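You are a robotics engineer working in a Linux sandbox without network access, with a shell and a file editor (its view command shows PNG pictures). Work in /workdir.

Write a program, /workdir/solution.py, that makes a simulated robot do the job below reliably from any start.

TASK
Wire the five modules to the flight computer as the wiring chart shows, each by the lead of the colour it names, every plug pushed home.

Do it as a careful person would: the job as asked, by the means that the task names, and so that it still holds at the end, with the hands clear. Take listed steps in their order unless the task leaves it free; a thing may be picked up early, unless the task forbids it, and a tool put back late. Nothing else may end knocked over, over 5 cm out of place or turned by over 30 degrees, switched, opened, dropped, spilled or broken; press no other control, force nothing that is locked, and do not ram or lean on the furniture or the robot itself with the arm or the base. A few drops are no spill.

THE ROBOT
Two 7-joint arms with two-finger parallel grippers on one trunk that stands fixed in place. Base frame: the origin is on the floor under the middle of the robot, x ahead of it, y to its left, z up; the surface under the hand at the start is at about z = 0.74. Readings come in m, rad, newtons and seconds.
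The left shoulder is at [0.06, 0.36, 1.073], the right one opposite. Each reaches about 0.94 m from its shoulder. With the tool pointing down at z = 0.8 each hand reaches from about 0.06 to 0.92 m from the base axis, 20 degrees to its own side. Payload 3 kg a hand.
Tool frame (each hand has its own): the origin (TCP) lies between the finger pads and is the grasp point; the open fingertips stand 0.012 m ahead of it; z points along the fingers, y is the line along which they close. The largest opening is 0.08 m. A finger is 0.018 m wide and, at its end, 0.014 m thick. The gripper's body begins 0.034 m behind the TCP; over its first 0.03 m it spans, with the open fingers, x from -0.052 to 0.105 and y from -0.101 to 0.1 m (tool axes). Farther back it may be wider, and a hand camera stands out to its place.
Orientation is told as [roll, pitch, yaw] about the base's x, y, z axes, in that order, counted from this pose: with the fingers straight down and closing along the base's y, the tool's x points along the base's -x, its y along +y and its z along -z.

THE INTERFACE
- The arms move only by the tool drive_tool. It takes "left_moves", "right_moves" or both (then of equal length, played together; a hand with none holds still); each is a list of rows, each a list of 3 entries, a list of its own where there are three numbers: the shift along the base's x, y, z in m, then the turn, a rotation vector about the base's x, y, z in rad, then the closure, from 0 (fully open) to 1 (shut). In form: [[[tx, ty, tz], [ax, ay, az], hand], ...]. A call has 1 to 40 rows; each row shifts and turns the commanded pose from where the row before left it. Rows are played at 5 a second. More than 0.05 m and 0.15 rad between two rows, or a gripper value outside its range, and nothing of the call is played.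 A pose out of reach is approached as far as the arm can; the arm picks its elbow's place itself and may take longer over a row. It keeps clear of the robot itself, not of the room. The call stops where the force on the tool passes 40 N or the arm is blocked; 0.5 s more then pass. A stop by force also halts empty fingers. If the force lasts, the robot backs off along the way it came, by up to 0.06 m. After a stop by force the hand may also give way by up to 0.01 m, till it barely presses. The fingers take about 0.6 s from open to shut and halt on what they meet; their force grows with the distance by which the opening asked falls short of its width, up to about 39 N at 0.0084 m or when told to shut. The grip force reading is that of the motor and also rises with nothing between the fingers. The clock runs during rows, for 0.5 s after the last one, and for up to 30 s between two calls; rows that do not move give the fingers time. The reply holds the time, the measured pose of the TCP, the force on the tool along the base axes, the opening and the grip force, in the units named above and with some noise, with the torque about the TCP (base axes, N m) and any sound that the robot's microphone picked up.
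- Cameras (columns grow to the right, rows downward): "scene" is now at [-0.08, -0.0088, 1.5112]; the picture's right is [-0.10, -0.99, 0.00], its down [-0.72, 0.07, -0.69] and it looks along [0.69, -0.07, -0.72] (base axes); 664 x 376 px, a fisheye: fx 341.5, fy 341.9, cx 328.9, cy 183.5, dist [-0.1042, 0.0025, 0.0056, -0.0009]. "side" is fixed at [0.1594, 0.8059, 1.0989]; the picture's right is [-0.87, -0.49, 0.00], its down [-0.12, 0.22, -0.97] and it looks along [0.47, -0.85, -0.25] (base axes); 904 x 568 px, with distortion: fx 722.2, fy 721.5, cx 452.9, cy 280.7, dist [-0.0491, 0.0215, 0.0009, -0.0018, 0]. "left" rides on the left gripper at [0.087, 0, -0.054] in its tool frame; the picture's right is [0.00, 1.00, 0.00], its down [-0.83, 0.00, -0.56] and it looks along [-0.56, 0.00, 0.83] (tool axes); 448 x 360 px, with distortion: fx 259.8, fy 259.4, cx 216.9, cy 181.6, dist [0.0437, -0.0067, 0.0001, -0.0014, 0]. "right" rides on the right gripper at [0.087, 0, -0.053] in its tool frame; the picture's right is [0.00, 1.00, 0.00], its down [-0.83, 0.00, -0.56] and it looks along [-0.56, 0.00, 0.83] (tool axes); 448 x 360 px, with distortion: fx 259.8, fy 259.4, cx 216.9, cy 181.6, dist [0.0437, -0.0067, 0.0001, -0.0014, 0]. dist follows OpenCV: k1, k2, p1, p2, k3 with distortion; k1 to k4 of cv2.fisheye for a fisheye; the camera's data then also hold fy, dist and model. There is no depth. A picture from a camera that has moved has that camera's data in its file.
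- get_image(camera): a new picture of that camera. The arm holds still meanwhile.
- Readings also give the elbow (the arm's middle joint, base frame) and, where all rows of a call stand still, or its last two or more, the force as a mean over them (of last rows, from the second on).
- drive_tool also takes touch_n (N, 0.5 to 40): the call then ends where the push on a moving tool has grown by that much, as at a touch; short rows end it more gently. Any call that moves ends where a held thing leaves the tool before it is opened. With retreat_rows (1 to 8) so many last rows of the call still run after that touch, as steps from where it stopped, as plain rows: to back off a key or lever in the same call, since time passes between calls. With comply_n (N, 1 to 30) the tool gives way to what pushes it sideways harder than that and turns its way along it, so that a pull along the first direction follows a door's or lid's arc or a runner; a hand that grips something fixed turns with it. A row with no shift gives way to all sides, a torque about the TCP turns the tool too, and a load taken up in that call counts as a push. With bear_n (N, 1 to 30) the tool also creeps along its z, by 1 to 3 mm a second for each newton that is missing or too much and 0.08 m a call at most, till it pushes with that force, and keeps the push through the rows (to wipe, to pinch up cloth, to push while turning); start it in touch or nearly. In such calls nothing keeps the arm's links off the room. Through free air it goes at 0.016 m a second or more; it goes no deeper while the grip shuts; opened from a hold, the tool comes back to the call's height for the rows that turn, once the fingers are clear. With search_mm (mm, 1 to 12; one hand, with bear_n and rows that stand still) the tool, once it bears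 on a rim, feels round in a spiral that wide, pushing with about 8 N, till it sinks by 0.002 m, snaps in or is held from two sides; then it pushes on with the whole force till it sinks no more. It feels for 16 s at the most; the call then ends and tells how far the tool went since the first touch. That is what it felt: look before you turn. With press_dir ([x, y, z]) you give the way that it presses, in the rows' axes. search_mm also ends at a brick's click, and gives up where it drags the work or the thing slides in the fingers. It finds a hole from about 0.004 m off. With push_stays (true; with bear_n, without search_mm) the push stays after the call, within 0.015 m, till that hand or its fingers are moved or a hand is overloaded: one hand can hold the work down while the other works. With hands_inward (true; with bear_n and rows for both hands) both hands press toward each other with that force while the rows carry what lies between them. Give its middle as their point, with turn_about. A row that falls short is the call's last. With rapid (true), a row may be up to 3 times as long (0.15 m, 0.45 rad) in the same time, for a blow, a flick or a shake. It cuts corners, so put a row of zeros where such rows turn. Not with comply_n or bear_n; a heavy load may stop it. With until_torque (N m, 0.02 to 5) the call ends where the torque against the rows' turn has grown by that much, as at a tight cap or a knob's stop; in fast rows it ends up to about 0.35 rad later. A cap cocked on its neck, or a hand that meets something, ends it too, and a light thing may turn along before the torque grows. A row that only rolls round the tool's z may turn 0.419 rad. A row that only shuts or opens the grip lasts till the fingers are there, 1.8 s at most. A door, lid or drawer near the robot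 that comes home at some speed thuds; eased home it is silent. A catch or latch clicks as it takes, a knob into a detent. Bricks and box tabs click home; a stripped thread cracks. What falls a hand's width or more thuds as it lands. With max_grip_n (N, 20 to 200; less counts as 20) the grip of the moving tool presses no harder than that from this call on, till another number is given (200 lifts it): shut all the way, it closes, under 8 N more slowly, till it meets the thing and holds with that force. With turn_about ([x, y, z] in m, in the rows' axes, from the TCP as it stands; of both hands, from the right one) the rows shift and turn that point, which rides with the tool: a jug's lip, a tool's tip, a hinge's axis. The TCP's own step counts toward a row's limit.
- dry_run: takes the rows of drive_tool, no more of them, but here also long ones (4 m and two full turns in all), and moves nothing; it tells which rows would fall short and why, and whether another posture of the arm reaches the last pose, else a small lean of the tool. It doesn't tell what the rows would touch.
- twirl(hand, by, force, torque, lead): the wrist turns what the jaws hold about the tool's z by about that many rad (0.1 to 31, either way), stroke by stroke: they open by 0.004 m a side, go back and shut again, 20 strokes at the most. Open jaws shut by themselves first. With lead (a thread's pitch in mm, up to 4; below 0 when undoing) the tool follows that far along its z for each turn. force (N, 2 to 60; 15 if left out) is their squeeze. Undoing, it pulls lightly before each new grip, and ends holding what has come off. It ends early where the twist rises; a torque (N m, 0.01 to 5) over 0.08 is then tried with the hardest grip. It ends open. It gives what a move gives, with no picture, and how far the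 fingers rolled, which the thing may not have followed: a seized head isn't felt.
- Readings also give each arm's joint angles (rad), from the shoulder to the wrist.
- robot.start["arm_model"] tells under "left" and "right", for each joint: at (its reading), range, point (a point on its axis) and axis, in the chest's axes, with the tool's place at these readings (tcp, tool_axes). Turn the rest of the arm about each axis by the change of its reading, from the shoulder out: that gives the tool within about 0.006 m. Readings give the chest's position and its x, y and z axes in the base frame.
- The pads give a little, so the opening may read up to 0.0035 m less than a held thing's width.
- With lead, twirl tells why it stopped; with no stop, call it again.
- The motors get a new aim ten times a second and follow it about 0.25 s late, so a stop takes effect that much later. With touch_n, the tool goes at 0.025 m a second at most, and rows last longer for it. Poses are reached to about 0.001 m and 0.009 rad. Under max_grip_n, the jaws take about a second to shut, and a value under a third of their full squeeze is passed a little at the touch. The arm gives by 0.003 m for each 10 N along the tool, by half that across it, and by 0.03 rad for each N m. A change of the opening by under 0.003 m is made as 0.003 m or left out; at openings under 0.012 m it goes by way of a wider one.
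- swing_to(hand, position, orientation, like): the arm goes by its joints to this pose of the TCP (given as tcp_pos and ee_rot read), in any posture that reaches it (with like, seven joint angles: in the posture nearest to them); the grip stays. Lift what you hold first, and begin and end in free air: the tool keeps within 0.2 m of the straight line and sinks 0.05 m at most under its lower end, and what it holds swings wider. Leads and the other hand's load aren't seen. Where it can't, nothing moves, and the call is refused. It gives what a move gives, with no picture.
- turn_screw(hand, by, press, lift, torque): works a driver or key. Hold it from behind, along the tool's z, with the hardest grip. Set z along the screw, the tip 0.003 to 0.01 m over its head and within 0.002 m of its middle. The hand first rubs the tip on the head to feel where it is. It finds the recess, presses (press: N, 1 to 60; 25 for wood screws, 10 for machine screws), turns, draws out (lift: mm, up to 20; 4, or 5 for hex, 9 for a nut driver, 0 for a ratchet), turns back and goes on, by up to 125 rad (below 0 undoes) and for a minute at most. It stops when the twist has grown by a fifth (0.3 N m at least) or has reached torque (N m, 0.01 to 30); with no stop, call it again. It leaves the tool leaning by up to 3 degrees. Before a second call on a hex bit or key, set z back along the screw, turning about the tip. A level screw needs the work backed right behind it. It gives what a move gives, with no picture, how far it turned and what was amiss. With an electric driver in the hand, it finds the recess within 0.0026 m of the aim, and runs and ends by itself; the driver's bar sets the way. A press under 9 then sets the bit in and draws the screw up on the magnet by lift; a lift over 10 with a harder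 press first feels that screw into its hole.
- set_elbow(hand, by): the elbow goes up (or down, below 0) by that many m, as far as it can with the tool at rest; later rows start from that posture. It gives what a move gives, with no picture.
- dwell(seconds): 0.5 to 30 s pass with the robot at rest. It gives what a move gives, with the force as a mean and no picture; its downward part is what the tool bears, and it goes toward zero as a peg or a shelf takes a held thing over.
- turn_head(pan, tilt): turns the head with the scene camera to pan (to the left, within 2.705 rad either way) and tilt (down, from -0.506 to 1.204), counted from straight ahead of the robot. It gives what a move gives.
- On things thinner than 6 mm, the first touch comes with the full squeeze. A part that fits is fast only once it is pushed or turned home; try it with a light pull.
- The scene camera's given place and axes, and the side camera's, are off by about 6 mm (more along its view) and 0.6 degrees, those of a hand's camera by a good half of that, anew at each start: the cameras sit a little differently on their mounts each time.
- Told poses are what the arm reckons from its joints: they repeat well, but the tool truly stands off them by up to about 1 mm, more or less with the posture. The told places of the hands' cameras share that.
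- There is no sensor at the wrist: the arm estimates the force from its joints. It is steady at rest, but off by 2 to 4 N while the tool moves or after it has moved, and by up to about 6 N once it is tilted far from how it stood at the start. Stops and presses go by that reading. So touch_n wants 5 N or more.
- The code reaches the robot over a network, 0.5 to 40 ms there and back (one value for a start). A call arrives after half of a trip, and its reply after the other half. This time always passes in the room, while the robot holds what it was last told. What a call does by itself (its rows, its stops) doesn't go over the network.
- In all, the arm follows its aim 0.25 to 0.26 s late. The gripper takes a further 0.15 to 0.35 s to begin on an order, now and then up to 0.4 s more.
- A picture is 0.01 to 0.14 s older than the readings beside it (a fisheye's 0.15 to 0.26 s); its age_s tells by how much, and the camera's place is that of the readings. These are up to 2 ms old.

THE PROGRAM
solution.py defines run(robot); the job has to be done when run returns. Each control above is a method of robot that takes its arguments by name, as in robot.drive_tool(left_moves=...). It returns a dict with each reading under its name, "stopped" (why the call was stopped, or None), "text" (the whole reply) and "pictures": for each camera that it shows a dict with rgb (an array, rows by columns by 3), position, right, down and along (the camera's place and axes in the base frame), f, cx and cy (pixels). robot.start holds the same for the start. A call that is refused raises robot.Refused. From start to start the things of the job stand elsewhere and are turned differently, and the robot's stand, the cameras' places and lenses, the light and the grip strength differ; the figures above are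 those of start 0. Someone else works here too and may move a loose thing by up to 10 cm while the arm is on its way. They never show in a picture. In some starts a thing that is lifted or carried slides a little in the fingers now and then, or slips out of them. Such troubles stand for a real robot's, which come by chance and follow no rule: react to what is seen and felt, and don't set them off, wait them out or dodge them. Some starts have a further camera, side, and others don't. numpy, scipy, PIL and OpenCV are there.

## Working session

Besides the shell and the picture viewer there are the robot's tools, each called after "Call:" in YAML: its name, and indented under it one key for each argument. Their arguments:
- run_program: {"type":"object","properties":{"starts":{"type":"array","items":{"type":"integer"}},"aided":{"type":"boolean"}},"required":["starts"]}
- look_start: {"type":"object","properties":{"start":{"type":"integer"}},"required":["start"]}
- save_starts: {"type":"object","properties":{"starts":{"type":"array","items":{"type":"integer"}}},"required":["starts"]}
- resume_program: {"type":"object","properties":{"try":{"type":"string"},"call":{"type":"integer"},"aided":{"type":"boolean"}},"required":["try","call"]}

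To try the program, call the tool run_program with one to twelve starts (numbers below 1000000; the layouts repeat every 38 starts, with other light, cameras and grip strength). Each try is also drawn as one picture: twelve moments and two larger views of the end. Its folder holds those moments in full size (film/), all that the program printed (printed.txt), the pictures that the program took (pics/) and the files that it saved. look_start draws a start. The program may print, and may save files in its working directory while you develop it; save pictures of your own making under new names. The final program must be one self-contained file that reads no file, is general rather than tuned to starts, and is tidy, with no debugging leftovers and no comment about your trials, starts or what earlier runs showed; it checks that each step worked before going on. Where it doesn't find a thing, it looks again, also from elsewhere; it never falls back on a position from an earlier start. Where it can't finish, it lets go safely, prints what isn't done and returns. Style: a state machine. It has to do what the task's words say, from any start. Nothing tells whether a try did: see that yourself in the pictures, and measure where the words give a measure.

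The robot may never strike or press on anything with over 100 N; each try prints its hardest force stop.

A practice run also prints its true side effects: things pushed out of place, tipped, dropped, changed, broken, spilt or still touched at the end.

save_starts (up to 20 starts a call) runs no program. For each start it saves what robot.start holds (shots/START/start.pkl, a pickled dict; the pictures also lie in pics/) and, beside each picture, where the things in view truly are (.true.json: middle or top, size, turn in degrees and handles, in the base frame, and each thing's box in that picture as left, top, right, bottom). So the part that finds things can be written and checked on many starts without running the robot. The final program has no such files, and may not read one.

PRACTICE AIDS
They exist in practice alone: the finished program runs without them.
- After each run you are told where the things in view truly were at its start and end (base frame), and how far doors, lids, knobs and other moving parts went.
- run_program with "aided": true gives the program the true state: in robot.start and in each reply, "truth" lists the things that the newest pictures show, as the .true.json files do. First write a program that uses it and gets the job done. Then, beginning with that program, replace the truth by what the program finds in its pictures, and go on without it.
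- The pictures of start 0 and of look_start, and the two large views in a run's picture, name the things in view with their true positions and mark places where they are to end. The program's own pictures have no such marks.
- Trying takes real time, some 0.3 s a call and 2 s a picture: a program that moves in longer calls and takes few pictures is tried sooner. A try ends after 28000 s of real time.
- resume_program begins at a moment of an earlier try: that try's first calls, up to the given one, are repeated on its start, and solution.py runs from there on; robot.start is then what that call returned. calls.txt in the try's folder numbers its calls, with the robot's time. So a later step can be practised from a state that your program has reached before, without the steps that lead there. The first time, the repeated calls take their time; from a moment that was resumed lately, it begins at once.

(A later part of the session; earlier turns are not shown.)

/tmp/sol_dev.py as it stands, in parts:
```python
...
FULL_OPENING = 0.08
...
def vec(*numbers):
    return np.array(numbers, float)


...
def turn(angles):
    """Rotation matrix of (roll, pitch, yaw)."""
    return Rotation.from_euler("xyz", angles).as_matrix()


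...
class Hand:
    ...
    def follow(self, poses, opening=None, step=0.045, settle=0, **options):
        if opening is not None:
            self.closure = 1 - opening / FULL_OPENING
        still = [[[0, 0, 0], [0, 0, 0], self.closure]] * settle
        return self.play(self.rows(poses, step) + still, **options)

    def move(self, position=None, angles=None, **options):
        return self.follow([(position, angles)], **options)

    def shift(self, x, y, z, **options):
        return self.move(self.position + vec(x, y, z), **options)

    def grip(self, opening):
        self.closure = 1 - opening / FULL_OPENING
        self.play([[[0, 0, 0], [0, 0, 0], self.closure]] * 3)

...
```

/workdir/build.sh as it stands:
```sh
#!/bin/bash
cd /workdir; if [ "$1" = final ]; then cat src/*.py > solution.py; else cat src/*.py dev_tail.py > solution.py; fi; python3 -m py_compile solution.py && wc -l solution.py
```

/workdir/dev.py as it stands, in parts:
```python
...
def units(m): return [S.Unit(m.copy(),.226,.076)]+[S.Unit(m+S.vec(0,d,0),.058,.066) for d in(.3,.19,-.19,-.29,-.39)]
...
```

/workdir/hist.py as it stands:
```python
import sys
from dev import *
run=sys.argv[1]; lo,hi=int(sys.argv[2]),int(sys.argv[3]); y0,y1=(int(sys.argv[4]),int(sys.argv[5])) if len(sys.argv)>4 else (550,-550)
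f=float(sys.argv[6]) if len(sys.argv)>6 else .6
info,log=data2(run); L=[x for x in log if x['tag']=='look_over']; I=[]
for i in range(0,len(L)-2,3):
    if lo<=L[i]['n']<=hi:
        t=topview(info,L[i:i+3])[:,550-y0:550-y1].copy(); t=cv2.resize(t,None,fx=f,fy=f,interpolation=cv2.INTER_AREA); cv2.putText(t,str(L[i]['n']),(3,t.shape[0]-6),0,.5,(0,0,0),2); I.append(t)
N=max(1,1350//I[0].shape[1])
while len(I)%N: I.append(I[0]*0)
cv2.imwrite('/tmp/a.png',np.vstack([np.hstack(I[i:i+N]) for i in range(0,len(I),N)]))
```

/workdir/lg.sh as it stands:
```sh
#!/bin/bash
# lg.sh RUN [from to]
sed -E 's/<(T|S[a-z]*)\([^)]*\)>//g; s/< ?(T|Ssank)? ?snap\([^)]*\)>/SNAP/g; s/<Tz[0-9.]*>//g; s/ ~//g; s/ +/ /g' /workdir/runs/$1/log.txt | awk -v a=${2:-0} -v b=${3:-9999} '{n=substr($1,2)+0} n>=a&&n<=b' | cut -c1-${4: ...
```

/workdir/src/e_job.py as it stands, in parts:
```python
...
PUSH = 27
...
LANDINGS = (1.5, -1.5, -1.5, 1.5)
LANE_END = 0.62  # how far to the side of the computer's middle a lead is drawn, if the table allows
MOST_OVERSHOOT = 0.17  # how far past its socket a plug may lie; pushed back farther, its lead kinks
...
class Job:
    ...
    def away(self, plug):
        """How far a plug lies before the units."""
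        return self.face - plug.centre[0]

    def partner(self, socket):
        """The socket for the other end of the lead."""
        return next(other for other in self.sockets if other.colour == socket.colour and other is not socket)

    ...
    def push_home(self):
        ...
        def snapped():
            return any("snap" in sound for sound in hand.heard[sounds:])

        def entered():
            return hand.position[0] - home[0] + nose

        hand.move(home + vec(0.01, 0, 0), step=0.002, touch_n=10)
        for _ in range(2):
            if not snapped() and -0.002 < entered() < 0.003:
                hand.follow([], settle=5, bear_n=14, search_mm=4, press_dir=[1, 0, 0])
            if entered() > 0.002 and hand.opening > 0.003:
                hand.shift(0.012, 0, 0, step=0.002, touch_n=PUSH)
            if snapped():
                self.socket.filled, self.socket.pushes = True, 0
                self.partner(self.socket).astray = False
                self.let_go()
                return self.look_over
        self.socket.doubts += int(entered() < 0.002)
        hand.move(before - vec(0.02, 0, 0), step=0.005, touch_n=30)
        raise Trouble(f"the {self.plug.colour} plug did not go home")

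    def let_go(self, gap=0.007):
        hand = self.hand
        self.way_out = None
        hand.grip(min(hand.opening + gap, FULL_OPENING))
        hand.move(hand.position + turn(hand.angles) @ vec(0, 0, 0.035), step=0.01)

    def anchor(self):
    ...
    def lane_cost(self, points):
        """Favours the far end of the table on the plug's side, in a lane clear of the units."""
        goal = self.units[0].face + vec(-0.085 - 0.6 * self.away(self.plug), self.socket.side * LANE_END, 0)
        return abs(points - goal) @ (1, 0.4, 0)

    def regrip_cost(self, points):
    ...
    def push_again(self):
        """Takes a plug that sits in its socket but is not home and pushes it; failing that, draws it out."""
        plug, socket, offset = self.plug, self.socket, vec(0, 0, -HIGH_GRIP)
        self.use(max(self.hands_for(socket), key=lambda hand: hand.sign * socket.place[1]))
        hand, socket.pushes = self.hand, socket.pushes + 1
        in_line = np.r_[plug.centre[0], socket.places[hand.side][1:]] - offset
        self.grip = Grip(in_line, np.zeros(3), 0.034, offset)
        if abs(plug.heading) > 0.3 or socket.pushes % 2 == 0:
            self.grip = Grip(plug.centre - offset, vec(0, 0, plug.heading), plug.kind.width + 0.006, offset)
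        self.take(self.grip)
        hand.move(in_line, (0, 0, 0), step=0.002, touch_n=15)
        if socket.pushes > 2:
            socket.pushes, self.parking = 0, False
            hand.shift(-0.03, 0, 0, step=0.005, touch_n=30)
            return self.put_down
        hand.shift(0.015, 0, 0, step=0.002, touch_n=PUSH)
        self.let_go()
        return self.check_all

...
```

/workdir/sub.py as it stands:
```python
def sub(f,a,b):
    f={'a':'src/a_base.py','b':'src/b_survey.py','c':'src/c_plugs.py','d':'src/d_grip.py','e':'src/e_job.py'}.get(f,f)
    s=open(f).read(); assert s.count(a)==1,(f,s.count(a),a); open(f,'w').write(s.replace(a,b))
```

Call:
resume_program:
  try: "043_start30"
  call: 456
  aided: true

```text
start 30: the program ran to its end; ended at 1088 s after 81 calls; force stops 1, the hardest at 40 N; side effects: none; picture: runs/046_start30/film.png
truly, at the start (base frame, m): white lead middle [0.727, 0.095, 0.743]; white plug middle [0.7, 0.334, 0.746], turned 6.0 degrees; white plug middle [0.753, -0.144, 0.746], turned -174.0 degrees; green lead middle [0.558, 0.151, 0.743]; green plug middle [0.579, 0.39, 0.746], turned -5.0 degrees; green plug middle [0.538, -0.089, 0.746], turned 175.0 degrees; yellow lead middle [0.63, -0.1, 0.743]; yellow plug middle [0.629, 0.141, 0.746], turned -5.0 degrees; yellow plug middle [0.636, -0.34, 0.746], turned -179.0 degrees; blue lead middle [0.654, 0.011, 0.743]; blue plug middle [0.63, 0.253, 0.747], turned 5.0 degrees; blue plug middle [0.671, -0.23, 0.747], turned -175.0 degrees; red lead middle [0.561, -0.128, 0.743]; red plug middle [0.592, 0.111, 0.746], turned -7.0 degrees; red plug middle [0.53, -0.366, 0.746], turned 173.0 degrees
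truly, at the end (base frame, m): white lead middle [0.659, 0.207, 0.755]; white plug middle [0.77, 0.335, 0.775], turned -90.0 degrees; white plug middle [0.77, 0.079, 0.774], turned -90.0 degrees; green lead middle [0.656, 0.107, 0.755]; green plug middle [0.769, 0.225, 0.775], turned -91.0 degrees; green plug middle [0.77, -0.009, 0.774], turned -90.0 degrees; yellow lead middle [0.635, -0.029, 0.751]; yellow plug middle [0.77, 0.123, 0.774], turned -90.0 degrees; yellow plug middle [0.637, -0.254, 0.746], turned -162.0 degrees; blue lead middle [0.628, -0.079, 0.75]; blue plug middle [0.772, 0.035, 0.774], turned -90.0 degrees; blue plug middle [0.682, -0.268, 0.748], turned -129.0 degrees; red lead middle [0.614, -0.197, 0.75]; red plug middle [0.771, -0.053, 0.774], turned -90.0 degrees; red plug middle [0.544, -0.42, 0.746], turned 171.0 degrees; wiring chart middle [0.957, -0.004, 0.885], turned -89.0 degrees
Not done: the red lead is not plugged into its module; the blue lead is not plugged into its module; the yellow lead is not plugged into its module
t 1088 {'look_over': 6, 'drag': 5}

c0 yellow M D169 y-313 r(-7 -2 -95) | DRAG <Tz24.1> <Sthe force on the tool z24.3>
c17 yellow M D162 y-310 r(5 -1 -92) | DRAG <Tz24.0> <Sz24.1>
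c33 yellow M D159 y-282 r(-6 -2 -84) | DRAG <Tz24.2> <Sz23.9>
c49 yellow M D157 y-253 r(0 -3 -73) | DRAG <Tz24.0> <Sz24.1>
c65 yellow M D129 y-260 r(-7 -0 -68) | DRAG <Tz24.2> <Sz24.1>
Not done: the red lead is not plugged into its module; the blue lead is not plugged into its module; the yellow lead is not plugged into its module
```

```bash
cd /workdir && python3 - <<'E'
from sub import sub
sub('e','''        """Favours the far end of the table on the plug's side, in a lane clear of the units."""
        goal = self.units[0].face + vec(-0.085 - 0.6 * self.away(self.plug), self.socket.side * LANE_END, 0)
        return abs(points - goal) @ (1, 0.4, 0)
''','''        """Favours the far end of the table on the plug's side; its lanes are filled from the front."""
        side = self.socket.side
        drawn = [not socket.astray for socket in self.sockets if socket.on_module and socket.side == side]
        lane = np.linspace(*LANES, len(drawn))[sum(drawn)]
        return abs(points - self.units[0].face - vec(-lane, side * LANE_END, 0)) @ (1, 0.4, 0)
''')
sub('e','LANE_END = 0.62 ','LANES = (0.235, 0.1)  # how far before the units the outermost and the innermost lead are laid\nLANE_END = 0.62 ')
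sub('e','''                hand.shift(0.012, 0, 0, step=0.002, touch_n=PUSH)
''','''                hand.shift(0.008 if snapped() else 0.012, 0, 0, step=0.002, touch_n=PUSH)
''')
sub('e','''                self.partner(self.socket).astray = False
                self.let_go()
''','''                self.partner(self.socket).astray = False
                self.let_go(back=0.004)
''')
sub('e','''        hand.shift(0.015, 0, 0, step=0.002, touch_n=PUSH)
        self.let_go()
''','''        hand.shift(0.012, 0, 0, step=0.002, touch_n=PUSH)
        self.let_go(back=0.004)
''')
sub('e','''    def let_go(self, gap=0.007):
        hand = self.hand
        self.way_out = None
        hand.grip(min(hand.opening + gap, FULL_OPENING))
        hand.move(hand.position + turn(hand.angles) @ vec(0, 0, 0.035), step=0.01)
''','''    def let_go(self, gap=0.007, back=0.0):
        """Opens the fingers a little and draws them back and up."""
        hand, self.way_out = self.hand, None
        hand.grip(min(hand.opening + gap, FULL_OPENING))
        hand.follow([(hand.position + turn(hand.angles) @ vec(-back, 0, up), None) for up in (0, 0.035)],
                    step=0.01)
''')
E
./build.sh
```

```text
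1466 solution.py
```

Call:
run_program:
  starts: [70,71,72,73,74,38,39,40,41,42,44,45]
  aided: true

```text
start 70: the program ran to its end; ended at 1065 s after 552 calls; force stops 0; side effects: none; picture: runs/047_start70/film.png
truly, at the start (base frame, m): white lead middle [0.692, 0.256, 0.743]; white plug middle [0.704, 0.496, 0.746], turned -3.0 degrees; white plug middle [0.68, 0.016, 0.746], turned 177.0 degrees; green lead middle [0.562, 0.229, 0.743]; green plug middle [0.581, 0.469, 0.746], turned -5.0 degrees; green plug middle [0.542, -0.011, 0.746], turned 175.0 degrees; yellow lead middle [0.736, 0.109, 0.743]; yellow plug middle [0.74, 0.35, 0.746], turned -1.0 degrees; yellow plug middle [0.732, -0.131, 0.746], turned 179.0 degrees; blue lead middle [0.754, -0.055, 0.743]; blue plug middle [0.758, 0.187, 0.747], turned -1.0 degrees; blue plug middle [0.75, -0.297, 0.747], turned 179.0 degrees; red lead middle [0.635, 0.038, 0.743]; red plug middle [0.59, 0.275, 0.746], turned 11.0 degrees; red plug middle [0.681, -0.198, 0.746], turned -169.0 degrees; wiring chart middle [0.951, 0.09, 0.885], turned -90.0 degrees
truly, at the end (base frame, m): white lead middle [0.659, 0.307, 0.755]; white plug middle [0.77, 0.436, 0.774], turned -90.0 degrees; white plug middle [0.77, 0.179, 0.774], turned -90.0 degrees; green lead middle [0.656, 0.207, 0.755]; green plug middle [0.77, 0.325, 0.774], turned -90.0 degrees; green plug middle [0.77, 0.091, 0.774], turned -90.0 degrees; yellow lead middle [0.664, 0.08, 0.756]; yellow plug middle [0.77, 0.223, 0.774], turned -90.0 degrees; yellow plug middle [0.77, -0.054, 0.775], turned -90.0 degrees; blue lead middle [0.674, -0.009, 0.754]; blue plug middle [0.772, 0.135, 0.774], turned -90.0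 degrees; blue plug middle [0.773, -0.155, 0.774], turned -90.0 degrees; red lead middle [0.669, -0.1, 0.755]; red plug middle [0.771, 0.047, 0.774], turned -90.0 degrees; red plug middle [0.771, -0.255, 0.774], turned -90.0 degrees
All five modules are wired.
t 1065 {'look_over': 21, 'put_down': 7, 'rake': 2, 'push_home': 10, 'drag': 1, 'check_all': 1}

start 71: the program ran to its end; ended at 1204 s after 613 calls; force stops 0; side effects: none; picture: runs/047_start71/film.png
truly, at the start (base frame, m): white lead middle [0.558, 0.231, 0.743]; white plug middle [0.537, 0.471, 0.746], turned 5.0 degrees; white plug middle [0.58, -0.008, 0.746], turned -175.0 degrees; green lead middle [0.422, 0.187, 0.743]; green plug middle [0.428, 0.427, 0.746], turned -1.0 degrees; green plug middle [0.416, -0.054, 0.746], turned 179.0 degrees; yellow lead middle [0.496, 0.027, 0.743]; yellow plug middle [0.474, 0.266, 0.746], turned 5.0 degrees; yellow plug middle [0.53, -0.212, 0.746], turned -171.0 degrees; blue lead middle [0.54, -0.08, 0.743]; blue plug middle [0.583, 0.158, 0.747], turned -11.0 degrees; blue plug middle [0.506, -0.32, 0.747], turned 172.0 degrees; red lead middle [0.442, -0.083, 0.743]; red plug middle [0.456, 0.157, 0.746], turned -3.0 degrees; red plug middle [0.427, -0.323, 0.746], turned 177.0 degrees; wiring chart middle [0.803, 0.048, 0.885], turned -91.0 degrees
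truly, at the end (base frame, m): white lead middle [0.51, 0.257, 0.753]; white plug middle [0.62, 0.385, 0.774], turned -90.0 degrees; white plug middle [0.62, 0.129, 0.774], turned -90.0 degrees; green lead middle [0.506, 0.157, 0.754]; green plug middle [0.62, 0.275, 0.774], turned -90.0 degrees; green plug middle [0.62, 0.041, 0.774], turned -90.0 degrees; yellow lead middle [0.515, 0.031, 0.757]; yellow plug middle [0.62, 0.173, 0.775], turned -89.0 degrees; yellow plug middle [0.62, -0.105, 0.774], turned -90.0 degrees; blue lead middle [0.517, -0.068, 0.754]; blue plug middle [0.623, 0.085, 0.774], turned -90.0 degrees; blue plug middle [0.623, -0.205, 0.774], turned -90.0 degrees; red lead middle [0.519, -0.15, 0.756]; red plug middle [0.621, -0.003, 0.774], turned -90.0 degrees; red plug middle [0.621, -0.305, 0.774], turned -90.0 degrees
All five modules are wired.
t 1204 {'look_over': 22, 'put_down': 11, 'recover': 3, 'push_home': 12, 'check_all': 1}

start 72: the program ran to its end; ended at 1115 s after 570 calls; force stops 0; side effects: none; picture: runs/047_start72/film.png
truly, at the start (base frame, m): white lead middle [0.626, 0.135, 0.743]; white plug middle [0.633, 0.375, 0.746], turned -2.0 degrees; white plug middle [0.615, -0.105, 0.75], turned 178.0 degrees; green lead middle [0.505, 0.251, 0.743]; green plug middle [0.517, 0.491, 0.746], turned -3.0 degrees; green plug middle [0.492, 0.011, 0.746], turned 177.0 degrees; yellow lead middle [0.647, 0.049, 0.743]; yellow plug middle [0.686, 0.287, 0.746], turned -10.0 degrees; yellow plug middle [0.61, -0.189, 0.746], turned 172.0 degrees; blue lead middle [0.662, -0.086, 0.743]; blue plug middle [0.699, 0.153, 0.747], turned -15.0 degrees; blue plug middle [0.644, -0.327, 0.747],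 turned 177.0 degrees; red lead middle [0.596, -0.012, 0.743]; red plug middle [0.599, 0.229, 0.746], turned -1.0 degrees; red plug middle [0.594, -0.252, 0.746], turned 179.0 degrees
truly, at the end (base frame, m): white lead middle [0.609, 0.26, 0.755]; white plug middle [0.72, 0.385, 0.774], turned -90.0 degrees; white plug middle [0.72, 0.129, 0.774], turned -90.0 degrees; green lead middle [0.606, 0.158, 0.756]; green plug middle [0.72, 0.275, 0.774], turned -90.0 degrees; green plug middle [0.72, 0.041, 0.774], turned -90.0 degrees; yellow lead middle [0.613, 0.033, 0.755]; yellow plug middle [0.72, 0.173, 0.774], turned -90.0 degrees; yellow plug middle [0.721, -0.104, 0.774], turned -90.0 degrees; blue lead middle [0.615, -0.061, 0.757]; blue plug middle [0.722, 0.085, 0.774], turned -90.0 degrees; blue plug middle [0.723, -0.205, 0.774], turned -90.0 degrees; red lead middle [0.618, -0.154, 0.755]; red plug middle [0.721, -0.003, 0.774], turned -90.0 degrees; red plug middle [0.721, -0.305, 0.774], turned -90.0 degrees
All five modules are wired.
t 1116 {'look_over': 21, 'put_down': 9, 'push_home': 11, 'recover': 2, 'check_all': 1}

start 73: the program ran to its end; ended at 1463 s after 758 calls; force stops 0; side effects: none; picture: runs/047_start73/film.png
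truly, at the start (base frame, m): white lead middle [0.741, 0.121, 0.743]; white plug middle [0.737, 0.361, 0.746], turned 0.0 degrees; white plug middle [0.738, -0.12, 0.746], turned -178.0 degrees; green lead middle [0.6, 0.122, 0.743]; green plug middle [0.63, 0.36, 0.746], turned -7.0 degrees; green plug middle [0.57, -0.117, 0.746], turned 173.0 degrees; yellow lead middle [0.706, -0.058, 0.743]; yellow plug middle [0.72, 0.179, 0.746], turned 4.0 degrees; yellow plug middle [0.68, -0.293, 0.746], turned -175.0 degrees; blue lead middle [0.732, -0.156, 0.743]; blue plug middle [0.718, 0.086, 0.748], turned 3.0 degrees; blue plug middle [0.745, -0.398, 0.747], turned -177.0 degrees; red lead middle [0.705, -0.245, 0.744]; red plug middle [0.686, -0.005, 0.746], turned 2.0 degrees; red plug middle [0.727, -0.484, 0.746], turned -174.0 degrees
truly, at the end (base frame, m): white lead middle [0.66, 0.157, 0.755]; white plug middle [0.77, 0.285, 0.774], turned -90.0 degrees; white plug middle [0.77, 0.029, 0.774], turned -90.0 degrees; green lead middle [0.656, 0.057, 0.754]; green plug middle [0.77, 0.175, 0.774], turned -90.0 degrees; green plug middle [0.77, -0.058, 0.774], turned -90.0 degrees; yellow lead middle [0.665, -0.076, 0.757]; yellow plug middle [0.77, 0.073, 0.774], turned -90.0 degrees; yellow plug middle [0.77, -0.205, 0.775], turned -90.0 degrees; blue lead middle [0.672, -0.159, 0.754]; blue plug middle [0.773, -0.015, 0.774], turned -90.0 degrees; blue plug middle [0.773, -0.305, 0.774], turned -90.0 degrees; red lead middle [0.668, -0.25, 0.755]; red plug middle [0.77, -0.103, 0.773], turned -90.0 degrees; red plug middle [0.771, -0.405, 0.774], turned -90.0 degrees
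All five modules are wired.
t 1463 {'look_over': 31, 'put_down': 10, 'rake': 1, 'push_home': 12, 'drag': 6, 'recover': 2, 'check_all': 2}

start 74: the program ran to its end; ended at 1057 s after 528 calls; force stops 0; side effects: none; picture: runs/047_start74/film.png
truly, at the start (base frame, m): white lead middle [0.608, 0.128, 0.743]; white plug middle [0.583, 0.367, 0.747], turned 11.0 degrees; white plug middle [0.613, -0.112, 0.746], turned 180.0 degrees; green lead middle [0.577, 0.253, 0.744]; green plug middle [0.636, 0.484, 0.746], turned -14.0 degrees; green plug middle [0.475, 0.04, 0.747], turned 142.0 degrees; yellow lead middle [0.535, 0.08, 0.743]; yellow plug middle [0.566, 0.318, 0.746], turned -8.0 degrees; yellow plug middle [0.497, -0.157, 0.746], turned 172.0 degrees; blue lead middle [0.671, 0.034, 0.743]; blue plug middle [0.666, 0.277, 0.747], turned 1.0 degrees; blue plug middle [0.676, -0.208, 0.747], turned -179.0 degrees; red lead middle [0.552, -0.09, 0.744]; red plug middle [0.473, 0.122, 0.746], turned 45.0 degrees; red plug middle [0.556, -0.327, 0.746], turned -175.0 degrees
truly, at the end (base frame, m): white lead middle [0.609, 0.258, 0.756]; white plug middle [0.72, 0.385, 0.774], turned -90.0 degrees; white plug middle [0.72, 0.129, 0.774], turned -90.0 degrees; green lead middle [0.607, 0.165, 0.754]; green plug middle [0.72, 0.275, 0.774], turned -90.0 degrees; green plug middle [0.72, 0.041, 0.774], turned -90.0 degrees; yellow lead middle [0.612, 0.033, 0.757]; yellow plug middle [0.72, 0.173, 0.774], turned -89.0 degrees; yellow plug middle [0.72, -0.105, 0.775], turned -90.0 degrees; blue lead middle [0.617, -0.065, 0.754]; blue plug middle [0.722, 0.085, 0.774], turned -90.0 degrees; blue plug middle [0.722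, -0.205, 0.774], turned -90.0 degrees; red lead middle [0.619, -0.15, 0.755]; red plug middle [0.721, -0.002, 0.774], turned -91.0 degrees; red plug middle [0.721, -0.305, 0.774], turned -90.0 degrees
All five modules are wired.
t 1057 {'look_over': 19, 'put_down': 8, 'recover': 1, 'push_home': 10, 'check_all': 1}

start 38: the program ran to its end; ended at 1044 s after 543 calls; force stops 0; side effects: none; picture: runs/047_start38/film.png
truly, at the start (base frame, m): white lead middle [0.659, 0.143, 0.743]; white plug middle [0.703, 0.38, 0.746], turned -10.0 degrees; white plug middle [0.619, -0.094, 0.746], turned 176.0 degrees; green lead middle [0.504, 0.044, 0.743]; green plug middle [0.516, 0.284, 0.746], turned -3.0 degrees; green plug middle [0.491, -0.196, 0.746], turned 177.0 degrees; yellow lead middle [0.593, -0.015, 0.743]; yellow plug middle [0.568, 0.225, 0.746], turned 6.0 degrees; yellow plug middle [0.618, -0.254, 0.746], turned -174.0 degrees; blue lead middle [0.651, -0.079, 0.743]; blue plug middle [0.653, 0.164, 0.747], turned -1.0 degrees; blue plug middle [0.648, -0.321, 0.747], turned 179.0 degrees; red lead middle [0.552, -0.083, 0.743]; red plug middle [0.54, 0.158, 0.746], turned 3.0 degrees; red plug middle [0.564, -0.323, 0.746], turned -177.0 degrees
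truly, at the end (base frame, m): white lead middle [0.609, 0.209, 0.755]; white plug middle [0.72, 0.335, 0.774], turned -90.0 degrees; white plug middle [0.72, 0.079, 0.774], turned -90.0 degrees; green lead middle [0.606, 0.107, 0.755]; green plug middle [0.72, 0.225, 0.774], turned -90.0 degrees; green plug middle [0.72, -0.009, 0.774], turned -90.0 degrees; yellow lead middle [0.613, -0.017, 0.757]; yellow plug middle [0.72, 0.123, 0.774], turned -90.0 degrees; yellow plug middle [0.72, -0.155, 0.774], turned -90.0 degrees; blue lead middle [0.617, -0.114, 0.753]; blue plug middle [0.723, 0.035, 0.774], turned -90.0 degrees; blue plug middle [0.722, -0.255, 0.774], turned -90.0 degrees; red lead middle [0.618, -0.202, 0.755]; red plug middle [0.721, -0.053, 0.774], turned -89.0 degrees; red plug middle [0.721, -0.355, 0.774], turned -90.0 degrees
All five modules are wired.
t 1044 {'look_over': 20, 'put_down': 8, 'rake': 1, 'push_home': 10, 'check_all': 1}

start 39: the program ran to its end; ended at 1540 s after 787 calls; force stops 3, the hardest at 40 N; side effects: none; picture: runs/047_start39/film.png
truly, at the start (base frame, m): white lead middle [0.688, 0.12, 0.743]; white plug middle [0.678, 0.36, 0.746], turned 2.0 degrees; white plug middle [0.698, -0.12, 0.746], turned -178.0 degrees; green lead middle [0.499, 0.092, 0.743]; green plug middle [0.512, 0.332, 0.746], turned -3.0 degrees; green plug middle [0.485, -0.148, 0.746], turned 177.0 degrees; yellow lead middle [0.615, 0.025, 0.744]; yellow plug middle [0.644, 0.263, 0.746], turned -8.0 degrees; yellow plug middle [0.579, -0.212, 0.746], turned 172.0 degrees; blue lead middle [0.668, -0.118, 0.743]; blue plug middle [0.671, 0.125, 0.747], turned -1.0 degrees; blue plug middle [0.666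, -0.36, 0.747], turned 179.0 degrees; red lead middle [0.583, -0.01, 0.743]; red plug middle [0.54, 0.225, 0.746], turned 8.0 degrees; red plug middle [0.625, -0.243, 0.746], turned 178.0 degrees
truly, at the end (base frame, m): white lead middle [0.61, 0.255, 0.754]; white plug middle [0.72, 0.385, 0.774], turned -90.0 degrees; white plug middle [0.72, 0.129, 0.774], turned -90.0 degrees; green lead middle [0.606, 0.157, 0.754]; green plug middle [0.72, 0.275, 0.774], turned -90.0 degrees; green plug middle [0.72, 0.041, 0.774], turned -90.0 degrees; yellow lead middle [0.614, 0.038, 0.755]; yellow plug middle [0.72, 0.173, 0.774], turned -90.0 degrees; yellow plug middle [0.72, -0.105, 0.774], turned -90.0 degrees; blue lead middle [0.63, -0.063, 0.755]; blue plug middle [0.722, 0.085, 0.774], turned -90.0 degrees; blue plug middle [0.723, -0.205, 0.774], turned -90.0 degrees; red lead middle [0.619, -0.15, 0.752]; red plug middle [0.721, -0.003, 0.774], turned -90.0 degrees; red plug middle [0.72, -0.304, 0.774], turned -93.0 degrees
All five modules are wired.
t 1540 {'look_over': 32, 'put_down': 17, 'rake': 1, 'push_home': 11, 'recover': 3, 'drag': 2, 'check_all': 1}

start 40: the program ran to its end; ended at 1791 s after 927 calls; force stops 3, the hardest at 40 N; side effects: none; picture: runs/047_start40/film.png
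truly, at the start (base frame, m): white lead middle [0.62, 0.145, 0.743]; white plug middle [0.643, 0.384, 0.746], turned -6.0 degrees; white plug middle [0.632, -0.092, 0.746], turned -167.0 degrees; green lead middle [0.453, 0.123, 0.743]; green plug middle [0.456, 0.364, 0.746], turned -1.0 degrees; green plug middle [0.45, -0.117, 0.746], turned 179.0 degrees; yellow lead middle [0.599, 0.07, 0.745]; yellow plug middle [0.536, 0.296, 0.746], turned 2.0 degrees; yellow plug middle [0.644, -0.157, 0.746], turned 173.0 degrees; blue lead middle [0.569, -0.083, 0.743]; blue plug middle [0.604, 0.154, 0.747], turned -1.0 degrees; blue plug middle [0.551, -0.323, 0.747], turned 180.0 degrees; red lead middle [0.621, 0.018, 0.744]; red plug middle [0.65, 0.255, 0.746], turned -2.0 degrees; red plug middle [0.571, -0.216, 0.746], turned 167.0 degrees; wiring chart middle [0.851, 0.04, 0.885], turned -90.0 degrees
truly, at the end (base frame, m): white lead middle [0.602, 0.275, 0.773]; white plug middle [0.67, 0.385, 0.774], turned -90.0 degrees; white plug middle [0.67, 0.129, 0.774], turned -90.0 degrees; green lead middle [0.557, 0.164, 0.755]; green plug middle [0.67, 0.275, 0.774], turned -90.0 degrees; green plug middle [0.67, 0.041, 0.774], turned -90.0 degrees; yellow lead middle [0.566, 0.033, 0.753]; yellow plug middle [0.67, 0.175, 0.774], turned -95.0 degrees; yellow plug middle [0.671, -0.105, 0.774], turned -90.0 degrees; blue lead middle [0.569, -0.062, 0.753]; blue plug middle [0.672, 0.085, 0.774], turned -90.0 degrees; blue plug middle [0.672, -0.205, 0.774], turned -90.0 degrees; red lead middle [0.579, -0.139, 0.753]; red plug middle [0.67, -0.003, 0.773], turned -91.0 degrees; red plug middle [0.671, -0.305, 0.774], turned -90.0 degrees
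All five modules are wired.
t 1790 {'look_over': 37, 'put_down': 20, 'drag': 2, 'push_home': 11, 'dangle': 1, 'recover': 1, 'check_all': 2}

start 41: the program ran to its end; ended at 1166 s after 606 calls; force stops 0; side effects: none; picture: runs/047_start41/film.png
truly, at the start (base frame, m): white lead middle [0.675, 0.147, 0.743]; white plug middle [0.655, 0.387, 0.746], turned 4.0 degrees; white plug middle [0.705, -0.092, 0.746], turned -172.0 degrees; green lead middle [0.505, 0.082, 0.743]; green plug middle [0.493, 0.322, 0.746], turned 3.0 degrees; green plug middle [0.516, -0.158, 0.746], turned -177.0 degrees; yellow lead middle [0.612, -0.016, 0.743]; yellow plug middle [0.64, 0.222, 0.746], turned -1.0 degrees; yellow plug middle [0.567, -0.252, 0.746], turned 168.0 degrees; blue lead middle [0.663, -0.121, 0.744]; blue plug middle [0.684, 0.117, 0.747], turned -14.0 degrees; blue plug middle [0.66, -0.362, 0.747], turned 173.0 degrees; red lead middle [0.631, -0.216, 0.743]; red plug middle [0.721, 0.005, 0.747], turned -31.0 degrees; red plug middle [0.572, -0.449, 0.746], turned 165.0 degrees; wiring chart middle [0.905, -0.09, 0.885], turned -89.0 degrees
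truly, at the end (base frame, m): white lead middle [0.61, 0.156, 0.754]; white plug middle [0.72, 0.285, 0.774], turned -90.0 degrees; white plug middle [0.72, 0.029, 0.774], turned -90.0 degrees; green lead middle [0.623, 0.021, 0.758]; green plug middle [0.72, 0.175, 0.774], turned -90.0 degrees; green plug middle [0.72, -0.059, 0.774], turned -89.0 degrees; yellow lead middle [0.615, -0.08, 0.757]; yellow plug middle [0.72, 0.073, 0.774], turned -89.0 degrees; yellow plug middle [0.721, -0.205, 0.774], turned -90.0 degrees; blue lead middle [0.619, -0.152, 0.755]; blue plug middle [0.722, -0.015, 0.774], turned -91.0 degrees; blue plug middle [0.723, -0.305, 0.774], turned -90.0 degrees; red lead middle [0.626, -0.236, 0.754]; red plug middle [0.721, -0.103, 0.774], turned -90.0 degrees; red plug middle [0.721, -0.405, 0.774], turned -90.0 degrees
All five modules are wired.
t 1166 {'look_over': 23, 'put_down': 10, 'drag': 2, 'recover': 1, 'push_home': 10, 'check_all': 1}

start 42: the program ran to its end; ended at 1259 s after 644 calls; force stops 1, the hardest at 40 N; side effects: none; picture: runs/047_start42/film.png
truly, at the start (base frame, m): white lead middle [0.653, 0.193, 0.743]; white plug middle [0.687, 0.432, 0.746], turned -8.0 degrees; white plug middle [0.618, -0.044, 0.746], turned 172.0 degrees; green lead middle [0.521, 0.183, 0.743]; green plug middle [0.55, 0.422, 0.746], turned -8.0 degrees; green plug middle [0.487, -0.055, 0.746], turned 173.0 degrees; yellow lead middle [0.578, -0.005, 0.743]; yellow plug middle [0.54, 0.232, 0.746], turned 9.0 degrees; yellow plug middle [0.615, -0.243, 0.746], turned -171.0 degrees; blue lead middle [0.657, -0.119, 0.743]; blue plug middle [0.686, 0.122, 0.747], turned -7.0 degrees; blue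 plug middle [0.628, -0.36, 0.747], turned 173.0 degrees; red lead middle [0.51, -0.092, 0.744]; red plug middle [0.464, 0.142, 0.746], turned 25.0 degrees; red plug middle [0.515, -0.332, 0.746], turned 180.0 degrees; wiring chart middle [0.899, -0.011, 0.885], turned -90.0 degrees
truly, at the end (base frame, m): white lead middle [0.609, 0.207, 0.754]; white plug middle [0.72, 0.335, 0.774], turned -90.0 degrees; white plug middle [0.72, 0.079, 0.774], turned -90.0 degrees; green lead middle [0.635, 0.061, 0.759]; green plug middle [0.72, 0.225, 0.774], turned -89.0 degrees; green plug middle [0.72, -0.009, 0.774], turned -88.0 degrees; yellow lead middle [0.613, -0.016, 0.757]; yellow plug middle [0.72, 0.123, 0.774], turned -90.0 degrees; yellow plug middle [0.72, -0.155, 0.774], turned -90.0 degrees; blue lead middle [0.626, -0.131, 0.756]; blue plug middle [0.722, 0.035, 0.774], turned -90.0 degrees; blue plug middle [0.723, -0.255, 0.774], turned -90.0 degrees; red lead middle [0.624, -0.189, 0.753]; red plug middle [0.721, -0.053, 0.774], turned -90.0 degrees; red plug middle [0.721, -0.355, 0.774], turned -90.0 degrees
All five modules are wired.
t 1259 {'look_over': 24, 'put_down': 13, 'push_home': 12, 'recover': 3, 'check_all': 1}

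start 44: the program ran to its end; ended at 1559 s after 800 calls; force stops 1, the hardest at 40 N; side effects: none; picture: runs/047_start44/film.png
truly, at the start (base frame, m): white lead middle [0.687, 0.106, 0.743]; white plug middle [0.678, 0.347, 0.746], turned 2.0 degrees; white plug middle [0.698, -0.134, 0.746], turned -177.0 degrees; green lead middle [0.502, 0.126, 0.743]; green plug middle [0.501, 0.367, 0.746], turned 0.0 degrees; green plug middle [0.504, -0.114, 0.746], turned -180.0 degrees; yellow lead middle [0.559, 0.014, 0.743]; yellow plug middle [0.539, 0.253, 0.746], turned 5.0 degrees; yellow plug middle [0.579, -0.226, 0.746], turned -175.0 degrees; blue lead middle [0.653, -0.077, 0.744]; blue plug middle [0.708, 0.159, 0.747], turned -14.0 degrees; blue plug middle [0.604, -0.316, 0.747], turned 168.0 degrees; red lead middle [0.543, -0.115, 0.744]; red plug middle [0.563, 0.125, 0.747], turned -4.0 degrees; red plug middle [0.522, -0.355, 0.746], turned 175.0 degrees; wiring chart middle [0.906, -0.013, 0.885], turned -90.0 degrees
truly, at the end (base frame, m): white lead middle [0.609, 0.207, 0.754]; white plug middle [0.72, 0.335, 0.774], turned -90.0 degrees; white plug middle [0.72, 0.079, 0.774], turned -90.0 degrees; green lead middle [0.607, 0.108, 0.754]; green plug middle [0.72, 0.225, 0.774], turned -90.0 degrees; green plug middle [0.72, -0.009, 0.774], turned -90.0 degrees; yellow lead middle [0.625, -0.039, 0.758]; yellow plug middle [0.72, 0.123, 0.774], turned -90.0 degrees; yellow plug middle [0.721, -0.155, 0.774], turned -90.0 degrees; blue lead middle [0.618, -0.111, 0.756]; blue plug middle [0.722, 0.035, 0.774], turned -90.0 degrees; blue plug middle [0.723, -0.255, 0.774], turned -90.0 degrees; red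 lead middle [0.619, -0.202, 0.755]; red plug middle [0.72, -0.053, 0.774], turned -90.0 degrees; red plug middle [0.721, -0.355, 0.774], turned -90.0 degrees
All five modules are wired.
t 1559 {'look_over': 29, 'put_down': 12, 'rake': 1, 'push_home': 11, 'drag': 2, 'dangle': 1, 'check_all': 4}

start 45: the program ran to its end; ended at 1066 s after 546 calls; force stops 0; side effects: none; picture: runs/047_start45/film.png
truly, at the start (base frame, m): white lead middle [0.597, 0.164, 0.746]; white plug middle [0.581, 0.401, 0.746], turned -1.0 degrees; white plug middle [0.573, -0.057, 0.747], turned 142.0 degrees; green lead middle [0.471, 0.109, 0.743]; green plug middle [0.493, 0.348, 0.746], turned -5.0 degrees; green plug middle [0.449, -0.131, 0.746], turned 175.0 degrees; yellow lead middle [0.625, -0.052, 0.745]; yellow plug middle [0.545, 0.164, 0.746], turned 42.0 degrees; yellow plug middle [0.648, -0.289, 0.746], turned -176.0 degrees; blue lead middle [0.602, 0.027, 0.744]; blue plug middle [0.549, 0.26, 0.747], turned 16.0 degrees; blue plug middle [0.61, -0.21, 0.747], turned 174.0 degrees; red lead middle [0.488, -0.007, 0.743]; red plug middle [0.51, 0.233, 0.746], turned -6.0 degrees; red plug middle [0.475, -0.247, 0.746], turned 178.0 degrees; wiring chart middle [0.849, -0.015, 0.885], turned -90.0 degrees
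truly, at the end (base frame, m): white lead middle [0.568, 0.274, 0.753]; white plug middle [0.67, 0.385, 0.774], turned -90.0 degrees; white plug middle [0.67, 0.129, 0.774], turned -90.0 degrees; green lead middle [0.556, 0.156, 0.756]; green plug middle [0.67, 0.275, 0.775], turned -90.0 degrees; green plug middle [0.67, 0.041, 0.774], turned -90.0 degrees; yellow lead middle [0.571, 0.017, 0.755]; yellow plug middle [0.67, 0.173, 0.774], turned -89.0 degrees; yellow plug middle [0.67, -0.105, 0.775], turned -90.0 degrees; blue lead middle [0.577, -0.074, 0.752]; blue plug middle [0.672, 0.085, 0.774], turned -90.0 degrees; blue plug middle [0.673, -0.205, 0.774], turned -90.0 degrees; red lead middle [0.569, -0.15, 0.755]; red plug middle [0.671, -0.003, 0.774], turned -90.0 degrees; red plug middle [0.671, -0.305, 0.774], turned -90.0 degrees
All five modules are wired.
t 1065 {'look_over': 18, 'put_down': 7, 'push_home': 10, 'check_all': 2}
```

```bash
cd /workdir; cp -r src src_v6; for s in 40 39 44 73; do echo "== $s"; ./lg.sh 047_start$s 0 9999 150 | grep -v '| gD\? *\(held[^ ]* [^ ]* [^ ]*\)\? *SNAP *$' | grep -v 'OUT.*| g.* | PUT_DOWN *$'; done; for s in 71 72 74 41 42 45; do echo "== $s"; ./lg.sh 047_start$s 0 9999 170 | grep '!!\|DANGLE\|force\|CHECK.*/'; done
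```

```text
== 40
survey (684.3 84.3 773.5)
c195 red C PARK D98 y-8 l(-21 12 71) top9 | g lean-5 al-20 snag1 | PUT_DOWN 
c216 white C D96 y-50 l(1 2 -65) | g lean5 al16 | PUT_DOWN 
c237 white C D178 y-82 l(1 17 -97) top9 | g lean5 | PUT_DOWN 
c258 white C D180 y-83 l(1 17 -100) top9 | g al-12 snag1 | PUT_DOWN 
c279 white C D180 y-83 l(0 17 -101) top9 | g al-20 | PUT_DOWN 
c301 white C D182 y-83 l(0 16 -103) top9 snag0 | DRAG <Sthe force on the tool z25.9>
c318 white C D180 y-80 l(-0 15 -107) top8 | gD al10 | PUT_DOWN 
c340 white C D178 y-85 l(0 16 -103) top9 | g al20 | PUT_DOWN
c361 white C D178 y-83 l(0 16 -103) top9 snagNone | DRAG <Sthe force on the tool z40.2> <the force on the tool z25.7>
c405 yellow C D160 y65 l(-23 12 83) top10 | g al-20 | PUT_DOWN 
c427 yellow C D125 y70 l(-3 10 84) top3 | g lean10 al-20 | PUT_DOWN 
c497 red C D165 y-28 l(-5 -1 111) | gD back | PUT_DOWN
c517 red C D163 y-32 l(-2 5 106) top3 | gD back al-12 | PUT_DOWN
c558 red C D180 y11 r(-1 10 130) top3 | g lean-5 | PUT_DOWN 
c632 white C D137 y-83 sc0.58 l(-64 -3 -119) top17 | DANGLE
c653 white C D36 y80 !!white plug is not where it see l(74 -5 -121) sc0.20 top14 err(28.5 -40.0 10.9)
c694 white M D129 y103 l(0 12 153) top8 | gD back al-20 | PUT_DOWN < popz75.2>
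c716 CHECK r- b- y- r+ g+ b+ w- y+ g+ w-
c817 white C D102 y161 l(-5 9 -21) top7 | gD al16 | PUT_DOWN 
c898 CHECK r+ b+ y+ r+ g+ b+ w+ y+ g+ w+
All five modules are wired.
== 39
survey (734.8 85.7 774.2)
c168 white M OUT D57 y275 l(-1 -1 92) | RAKE
c206 white C D52 y-50 l(0 0 -82) | g lean10 | PUT_DOWN 
c251 green C D240 y-50 l(0 -0 -91) | gD held(1.1 0.4 -3.4)t7 !!green plug did not go home | PUT_DOWN 
c356 blue C D75 y-145 l(-0 0 86) | g lean-10 | PUT_DOWN <the held thing left thz54.3> !!plug was held back or slipped 
c375 blue C D69 y-142 l(0 0 84) | g lean-10 al-12 | PUT_DOWN
c421 yellow C D122 y-146 l(-0 2 65) | g lean10 al20 | PUT_DOWN
c442 yellow C D138 y110 l(-0 6 84) top2 | gD <the held thing left thz63.5> !!plug was held back or slipped 
c461 yellow C D141 y112 l(-2 -1 91) top2 | gD al10 | PUT_DOWN
c480 yellow C D139 y112 l(-0 7 84) top2 | gD al-12 | PUT_DOWN 
c501 yellow C D139 y113 l(0 5 83) top2 snag0 | DRAG <Sthe force on the tool z24.4>
c518 yellow C D138 y106 l(0 4 83) top2 | gD al20 | PUT_DOWN
c538 yellow C D139 y113 l(-0 5 84) top2 | g al-20 | PUT_DOWN 
c559 yellow C D139 y113 l(-0 5 84) top2 snagNone | DRAG <Sthe force on the tool z24.7> <the force on the tool z24.6>
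c624 yellow M PARK D188 y-361 r(3 -1 -98) | g | PUT_DOWN
c695 yellow M D138 y-334 r(-2 3 -87) | g tilt al20 snag2 | PUT_DOWN
c717 yellow M D131 y-293 r(-3 4 -82) | g lean-5 al2 snag1 | PUT_DOWN 
c764 CHECK r+ b+ y+ r+ g+ b+ w+ y+ g+ w+
All five modules are wired.
== 44
survey (734.7 35.8 773.3)
c168 white M OUT D57 y283 l(-0 -0 90) | RAKE
c207 blue C PARK D57 y-1 l(0 3 63) top4 err(-1.0 -2.8 -1.3) | g lean-10 | PUT_DOWN
c228 white C D60 y-49 l(-0 -0 -76) | g lean10 | PUT_DOWN 
c300 blue C D138 y5 l(-2 -0 92) sc0.59 snag12 | DRAG <Sz25.1>
c317 blue C D147 y7 l(-2 -0 91) sc0.60 | g tilt al-20 snag3 op-1.4 | PUT_DOWN
c413 red C D144 y-147 r(-3 1 65) snag18 | DRAG <Sthe force on the tool z25.1>
c430 red C D147 y-147 r(-3 1 66) | g lean10 al20 snag4 | PUT_DOWN 
c452 red C D150 y-40 r(-8 9 80) top7 | g al-5 SNAP 
c504 yellow M D177 y-330 r(-7 -1 -97) | g al10 | PUT_DOWN
c526 yellow M D138 y-278 r(-4 -2 -89) | g lean10 al2 snag2 | PUT_DOWN 
c548 yellow M D156 y-272 r(-5 -1 -91) | gD al2 SNAP 
c574 blue M D69 y-258 r(89 -0 -75) | DANGLE < popz20.3>
c594 CHECK r- b- y- r+ g1.6/0.69/-11 b+ w+ y1.1/0.56/12 g+ w+ | PUSH_AGAIN 
c624 CHECK r- b- y- r+ g2.6/0.61/-12 b+ w+ y+ g+ w+ | PUSH_AGAIN 
c656 CHECK r- b- y- r+ g+ b+ w+ y+ g+ w+
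c678 blue M PARK D75 y-200 r(-0 -0 9) | g lean-5 tilt al-20 | PUT_DOWN 
c777 CHECK r+ b+ y+ r+ g+ b+ w+ y+ g+ w+
All five modules are wired.
== 73
survey (784.0 -14.8 773.5)
c125 blue M OUT D41 y-383 r(0 -2 -70) | RAKE
c205 white C D45 y-50 r(2 1 -84) | g lean10 | PUT_DOWN 
c329 yellow C D95 y-155 r(-15 -0 69) snag123 | DRAG <Sz15.6>
c346 yellow C D98 y-157 r(-6 -1 67) | g lean-5 tilt al20 snag13 !!fingers meet something beside op6.0
c362 yellow C D98 y-157 r(-7 -1 67) snag59 | DRAG <Sz23.6>
c378 yellow C D98 y-149 r(-9 -1 68) snag53 | DRAG <Sz23.7>
c394 yellow C D98 y-122 l(-4 -1 70) | gD al10 | PUT_DOWN
c442 blue C D129 y-124 sc0.57 r(1 -3 79) sc0.57 snag19 | DRAG <S popz29.5>
c459 CHECK r- b- y- r- g+ b- w+ y- g+ w+
c481 blue C D134 y-164 sc0.52 r(-11 0 76) sc0.47 snag21 | DRAG <Sz29.7>
c497 blue C D150 y-139 sc0.59 r(-3 -1 73) sc0.61 snag12 | DRAG <Sz14.7>
c514 blue C D84 y-118 r(-3 -0 59) | g lean-5 al2 | PUT_DOWN 
c537 blue C D144 y50 r(-2 1 92) top3 | gD al2 held(1.6 0.3 0.4)t-4 !!blue plug did not go home | PUT_DOWN
c616 red C D195 y-164 r(0 4 113) | gD al2 held(0.7 -0.0 -0.9)t4 SNAP
c642 yellow M D160 y-317 r(-4 -2 -86) | g lean5 snag1 | PUT_DOWN
c735 CHECK r+ b+ y+ r+ g+ b+ w+ y+ g+ w+
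All five modules are wired.
== 71
c214 white C D92 y-53 l(0 2 -70) | g lean5 | PUT_DOWN <the held thing left thz73.6> !!plug was held back or slipped 
c234 white C D116 y-61 l(-12 -1 -91) top5 | g !!white plug did not go home | PUT_DOWN
c359 green M D236 y335 l(0 -4 98) | gD held(0.1 -1.1 -0.9)t-4 !!green plug did not go home | PUT_DOWN 
== 72
c188 white C D125 y-50 l(-0 -0 -93) | gD held(2.1 0.1 -6.1)t26 !!white plug did not go home | PUT_DOWN 
c409 red C D157 y-136 r(-21 -0 84) | g lean10 al-5 snag1 !!fingers shut on nothing op-10.6
== 74
c80 yellow M OUT D237 y-242 r(4 -0 -99) | gD | PUT_DOWN <the held thing left thz68.4> !!plug was held back or slipped 
== 41
c190 red C PARK D69 y-5 r(-20 9 61) top7 snag9 | DRAG !!fingers miss the plug
== 42
c235 green C D141 y-47 r(2 -1 -78) | gD <the force on the tool z14.1> held(3.8 -0.9 1.4)t3 !!green plug did not go home | PUT_DOWN 
c350 green C D117 y-130 r(4 -3 -77) top4 | g held(0.6 -0.7 1.5)t-4 !!green plug did not go home | PUT_DOWN !!plug was held back or slipped 
== 45
c487 CHECK r+ b+ y+ r+ g+ b+ w2.1/0.82/-2 y1.5/0.49/0 g+ w+ | PUSH_AGAIN 
```

```bash
cd /workdir && ./lg.sh 047_start40 0 200 100 | tail -6; python3 hist.py 047_start40 0 260 480 -400 .38; cp /tmp/a.png /tmp/h1.png;  python3 hist.py 047_start40 570 830 480 -400 .38; python3 -c "
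import cv2,numpy as np
cv2.imwrite('/tmp/a.png',np.vstack([cv2.imread('/tmp/h1.png'),cv2.imread('/tmp/a.png')]))"
```

```text
c102 red M OUT D119 y-307 r(1 5 -93) | gD | PUT_DOWN 
c125 yellow M OUT D22 y-284 r(7 10 -20) top8 | g lean10 tilt al-5 | PUT_DOWN 
c148 green M OUT D230 y280 l(1 -5 89) | gD | PUT_DOWN 
c172 white M OUT D81 y58 l(-1 2 84) | g lean-5 | PUT_DOWN 
c195 red C PARK D98 y-8 l(-21 12 71) top9 | g lean-5 al-20 snag1 | PUT_DOWN 
All five modules are wired.
```

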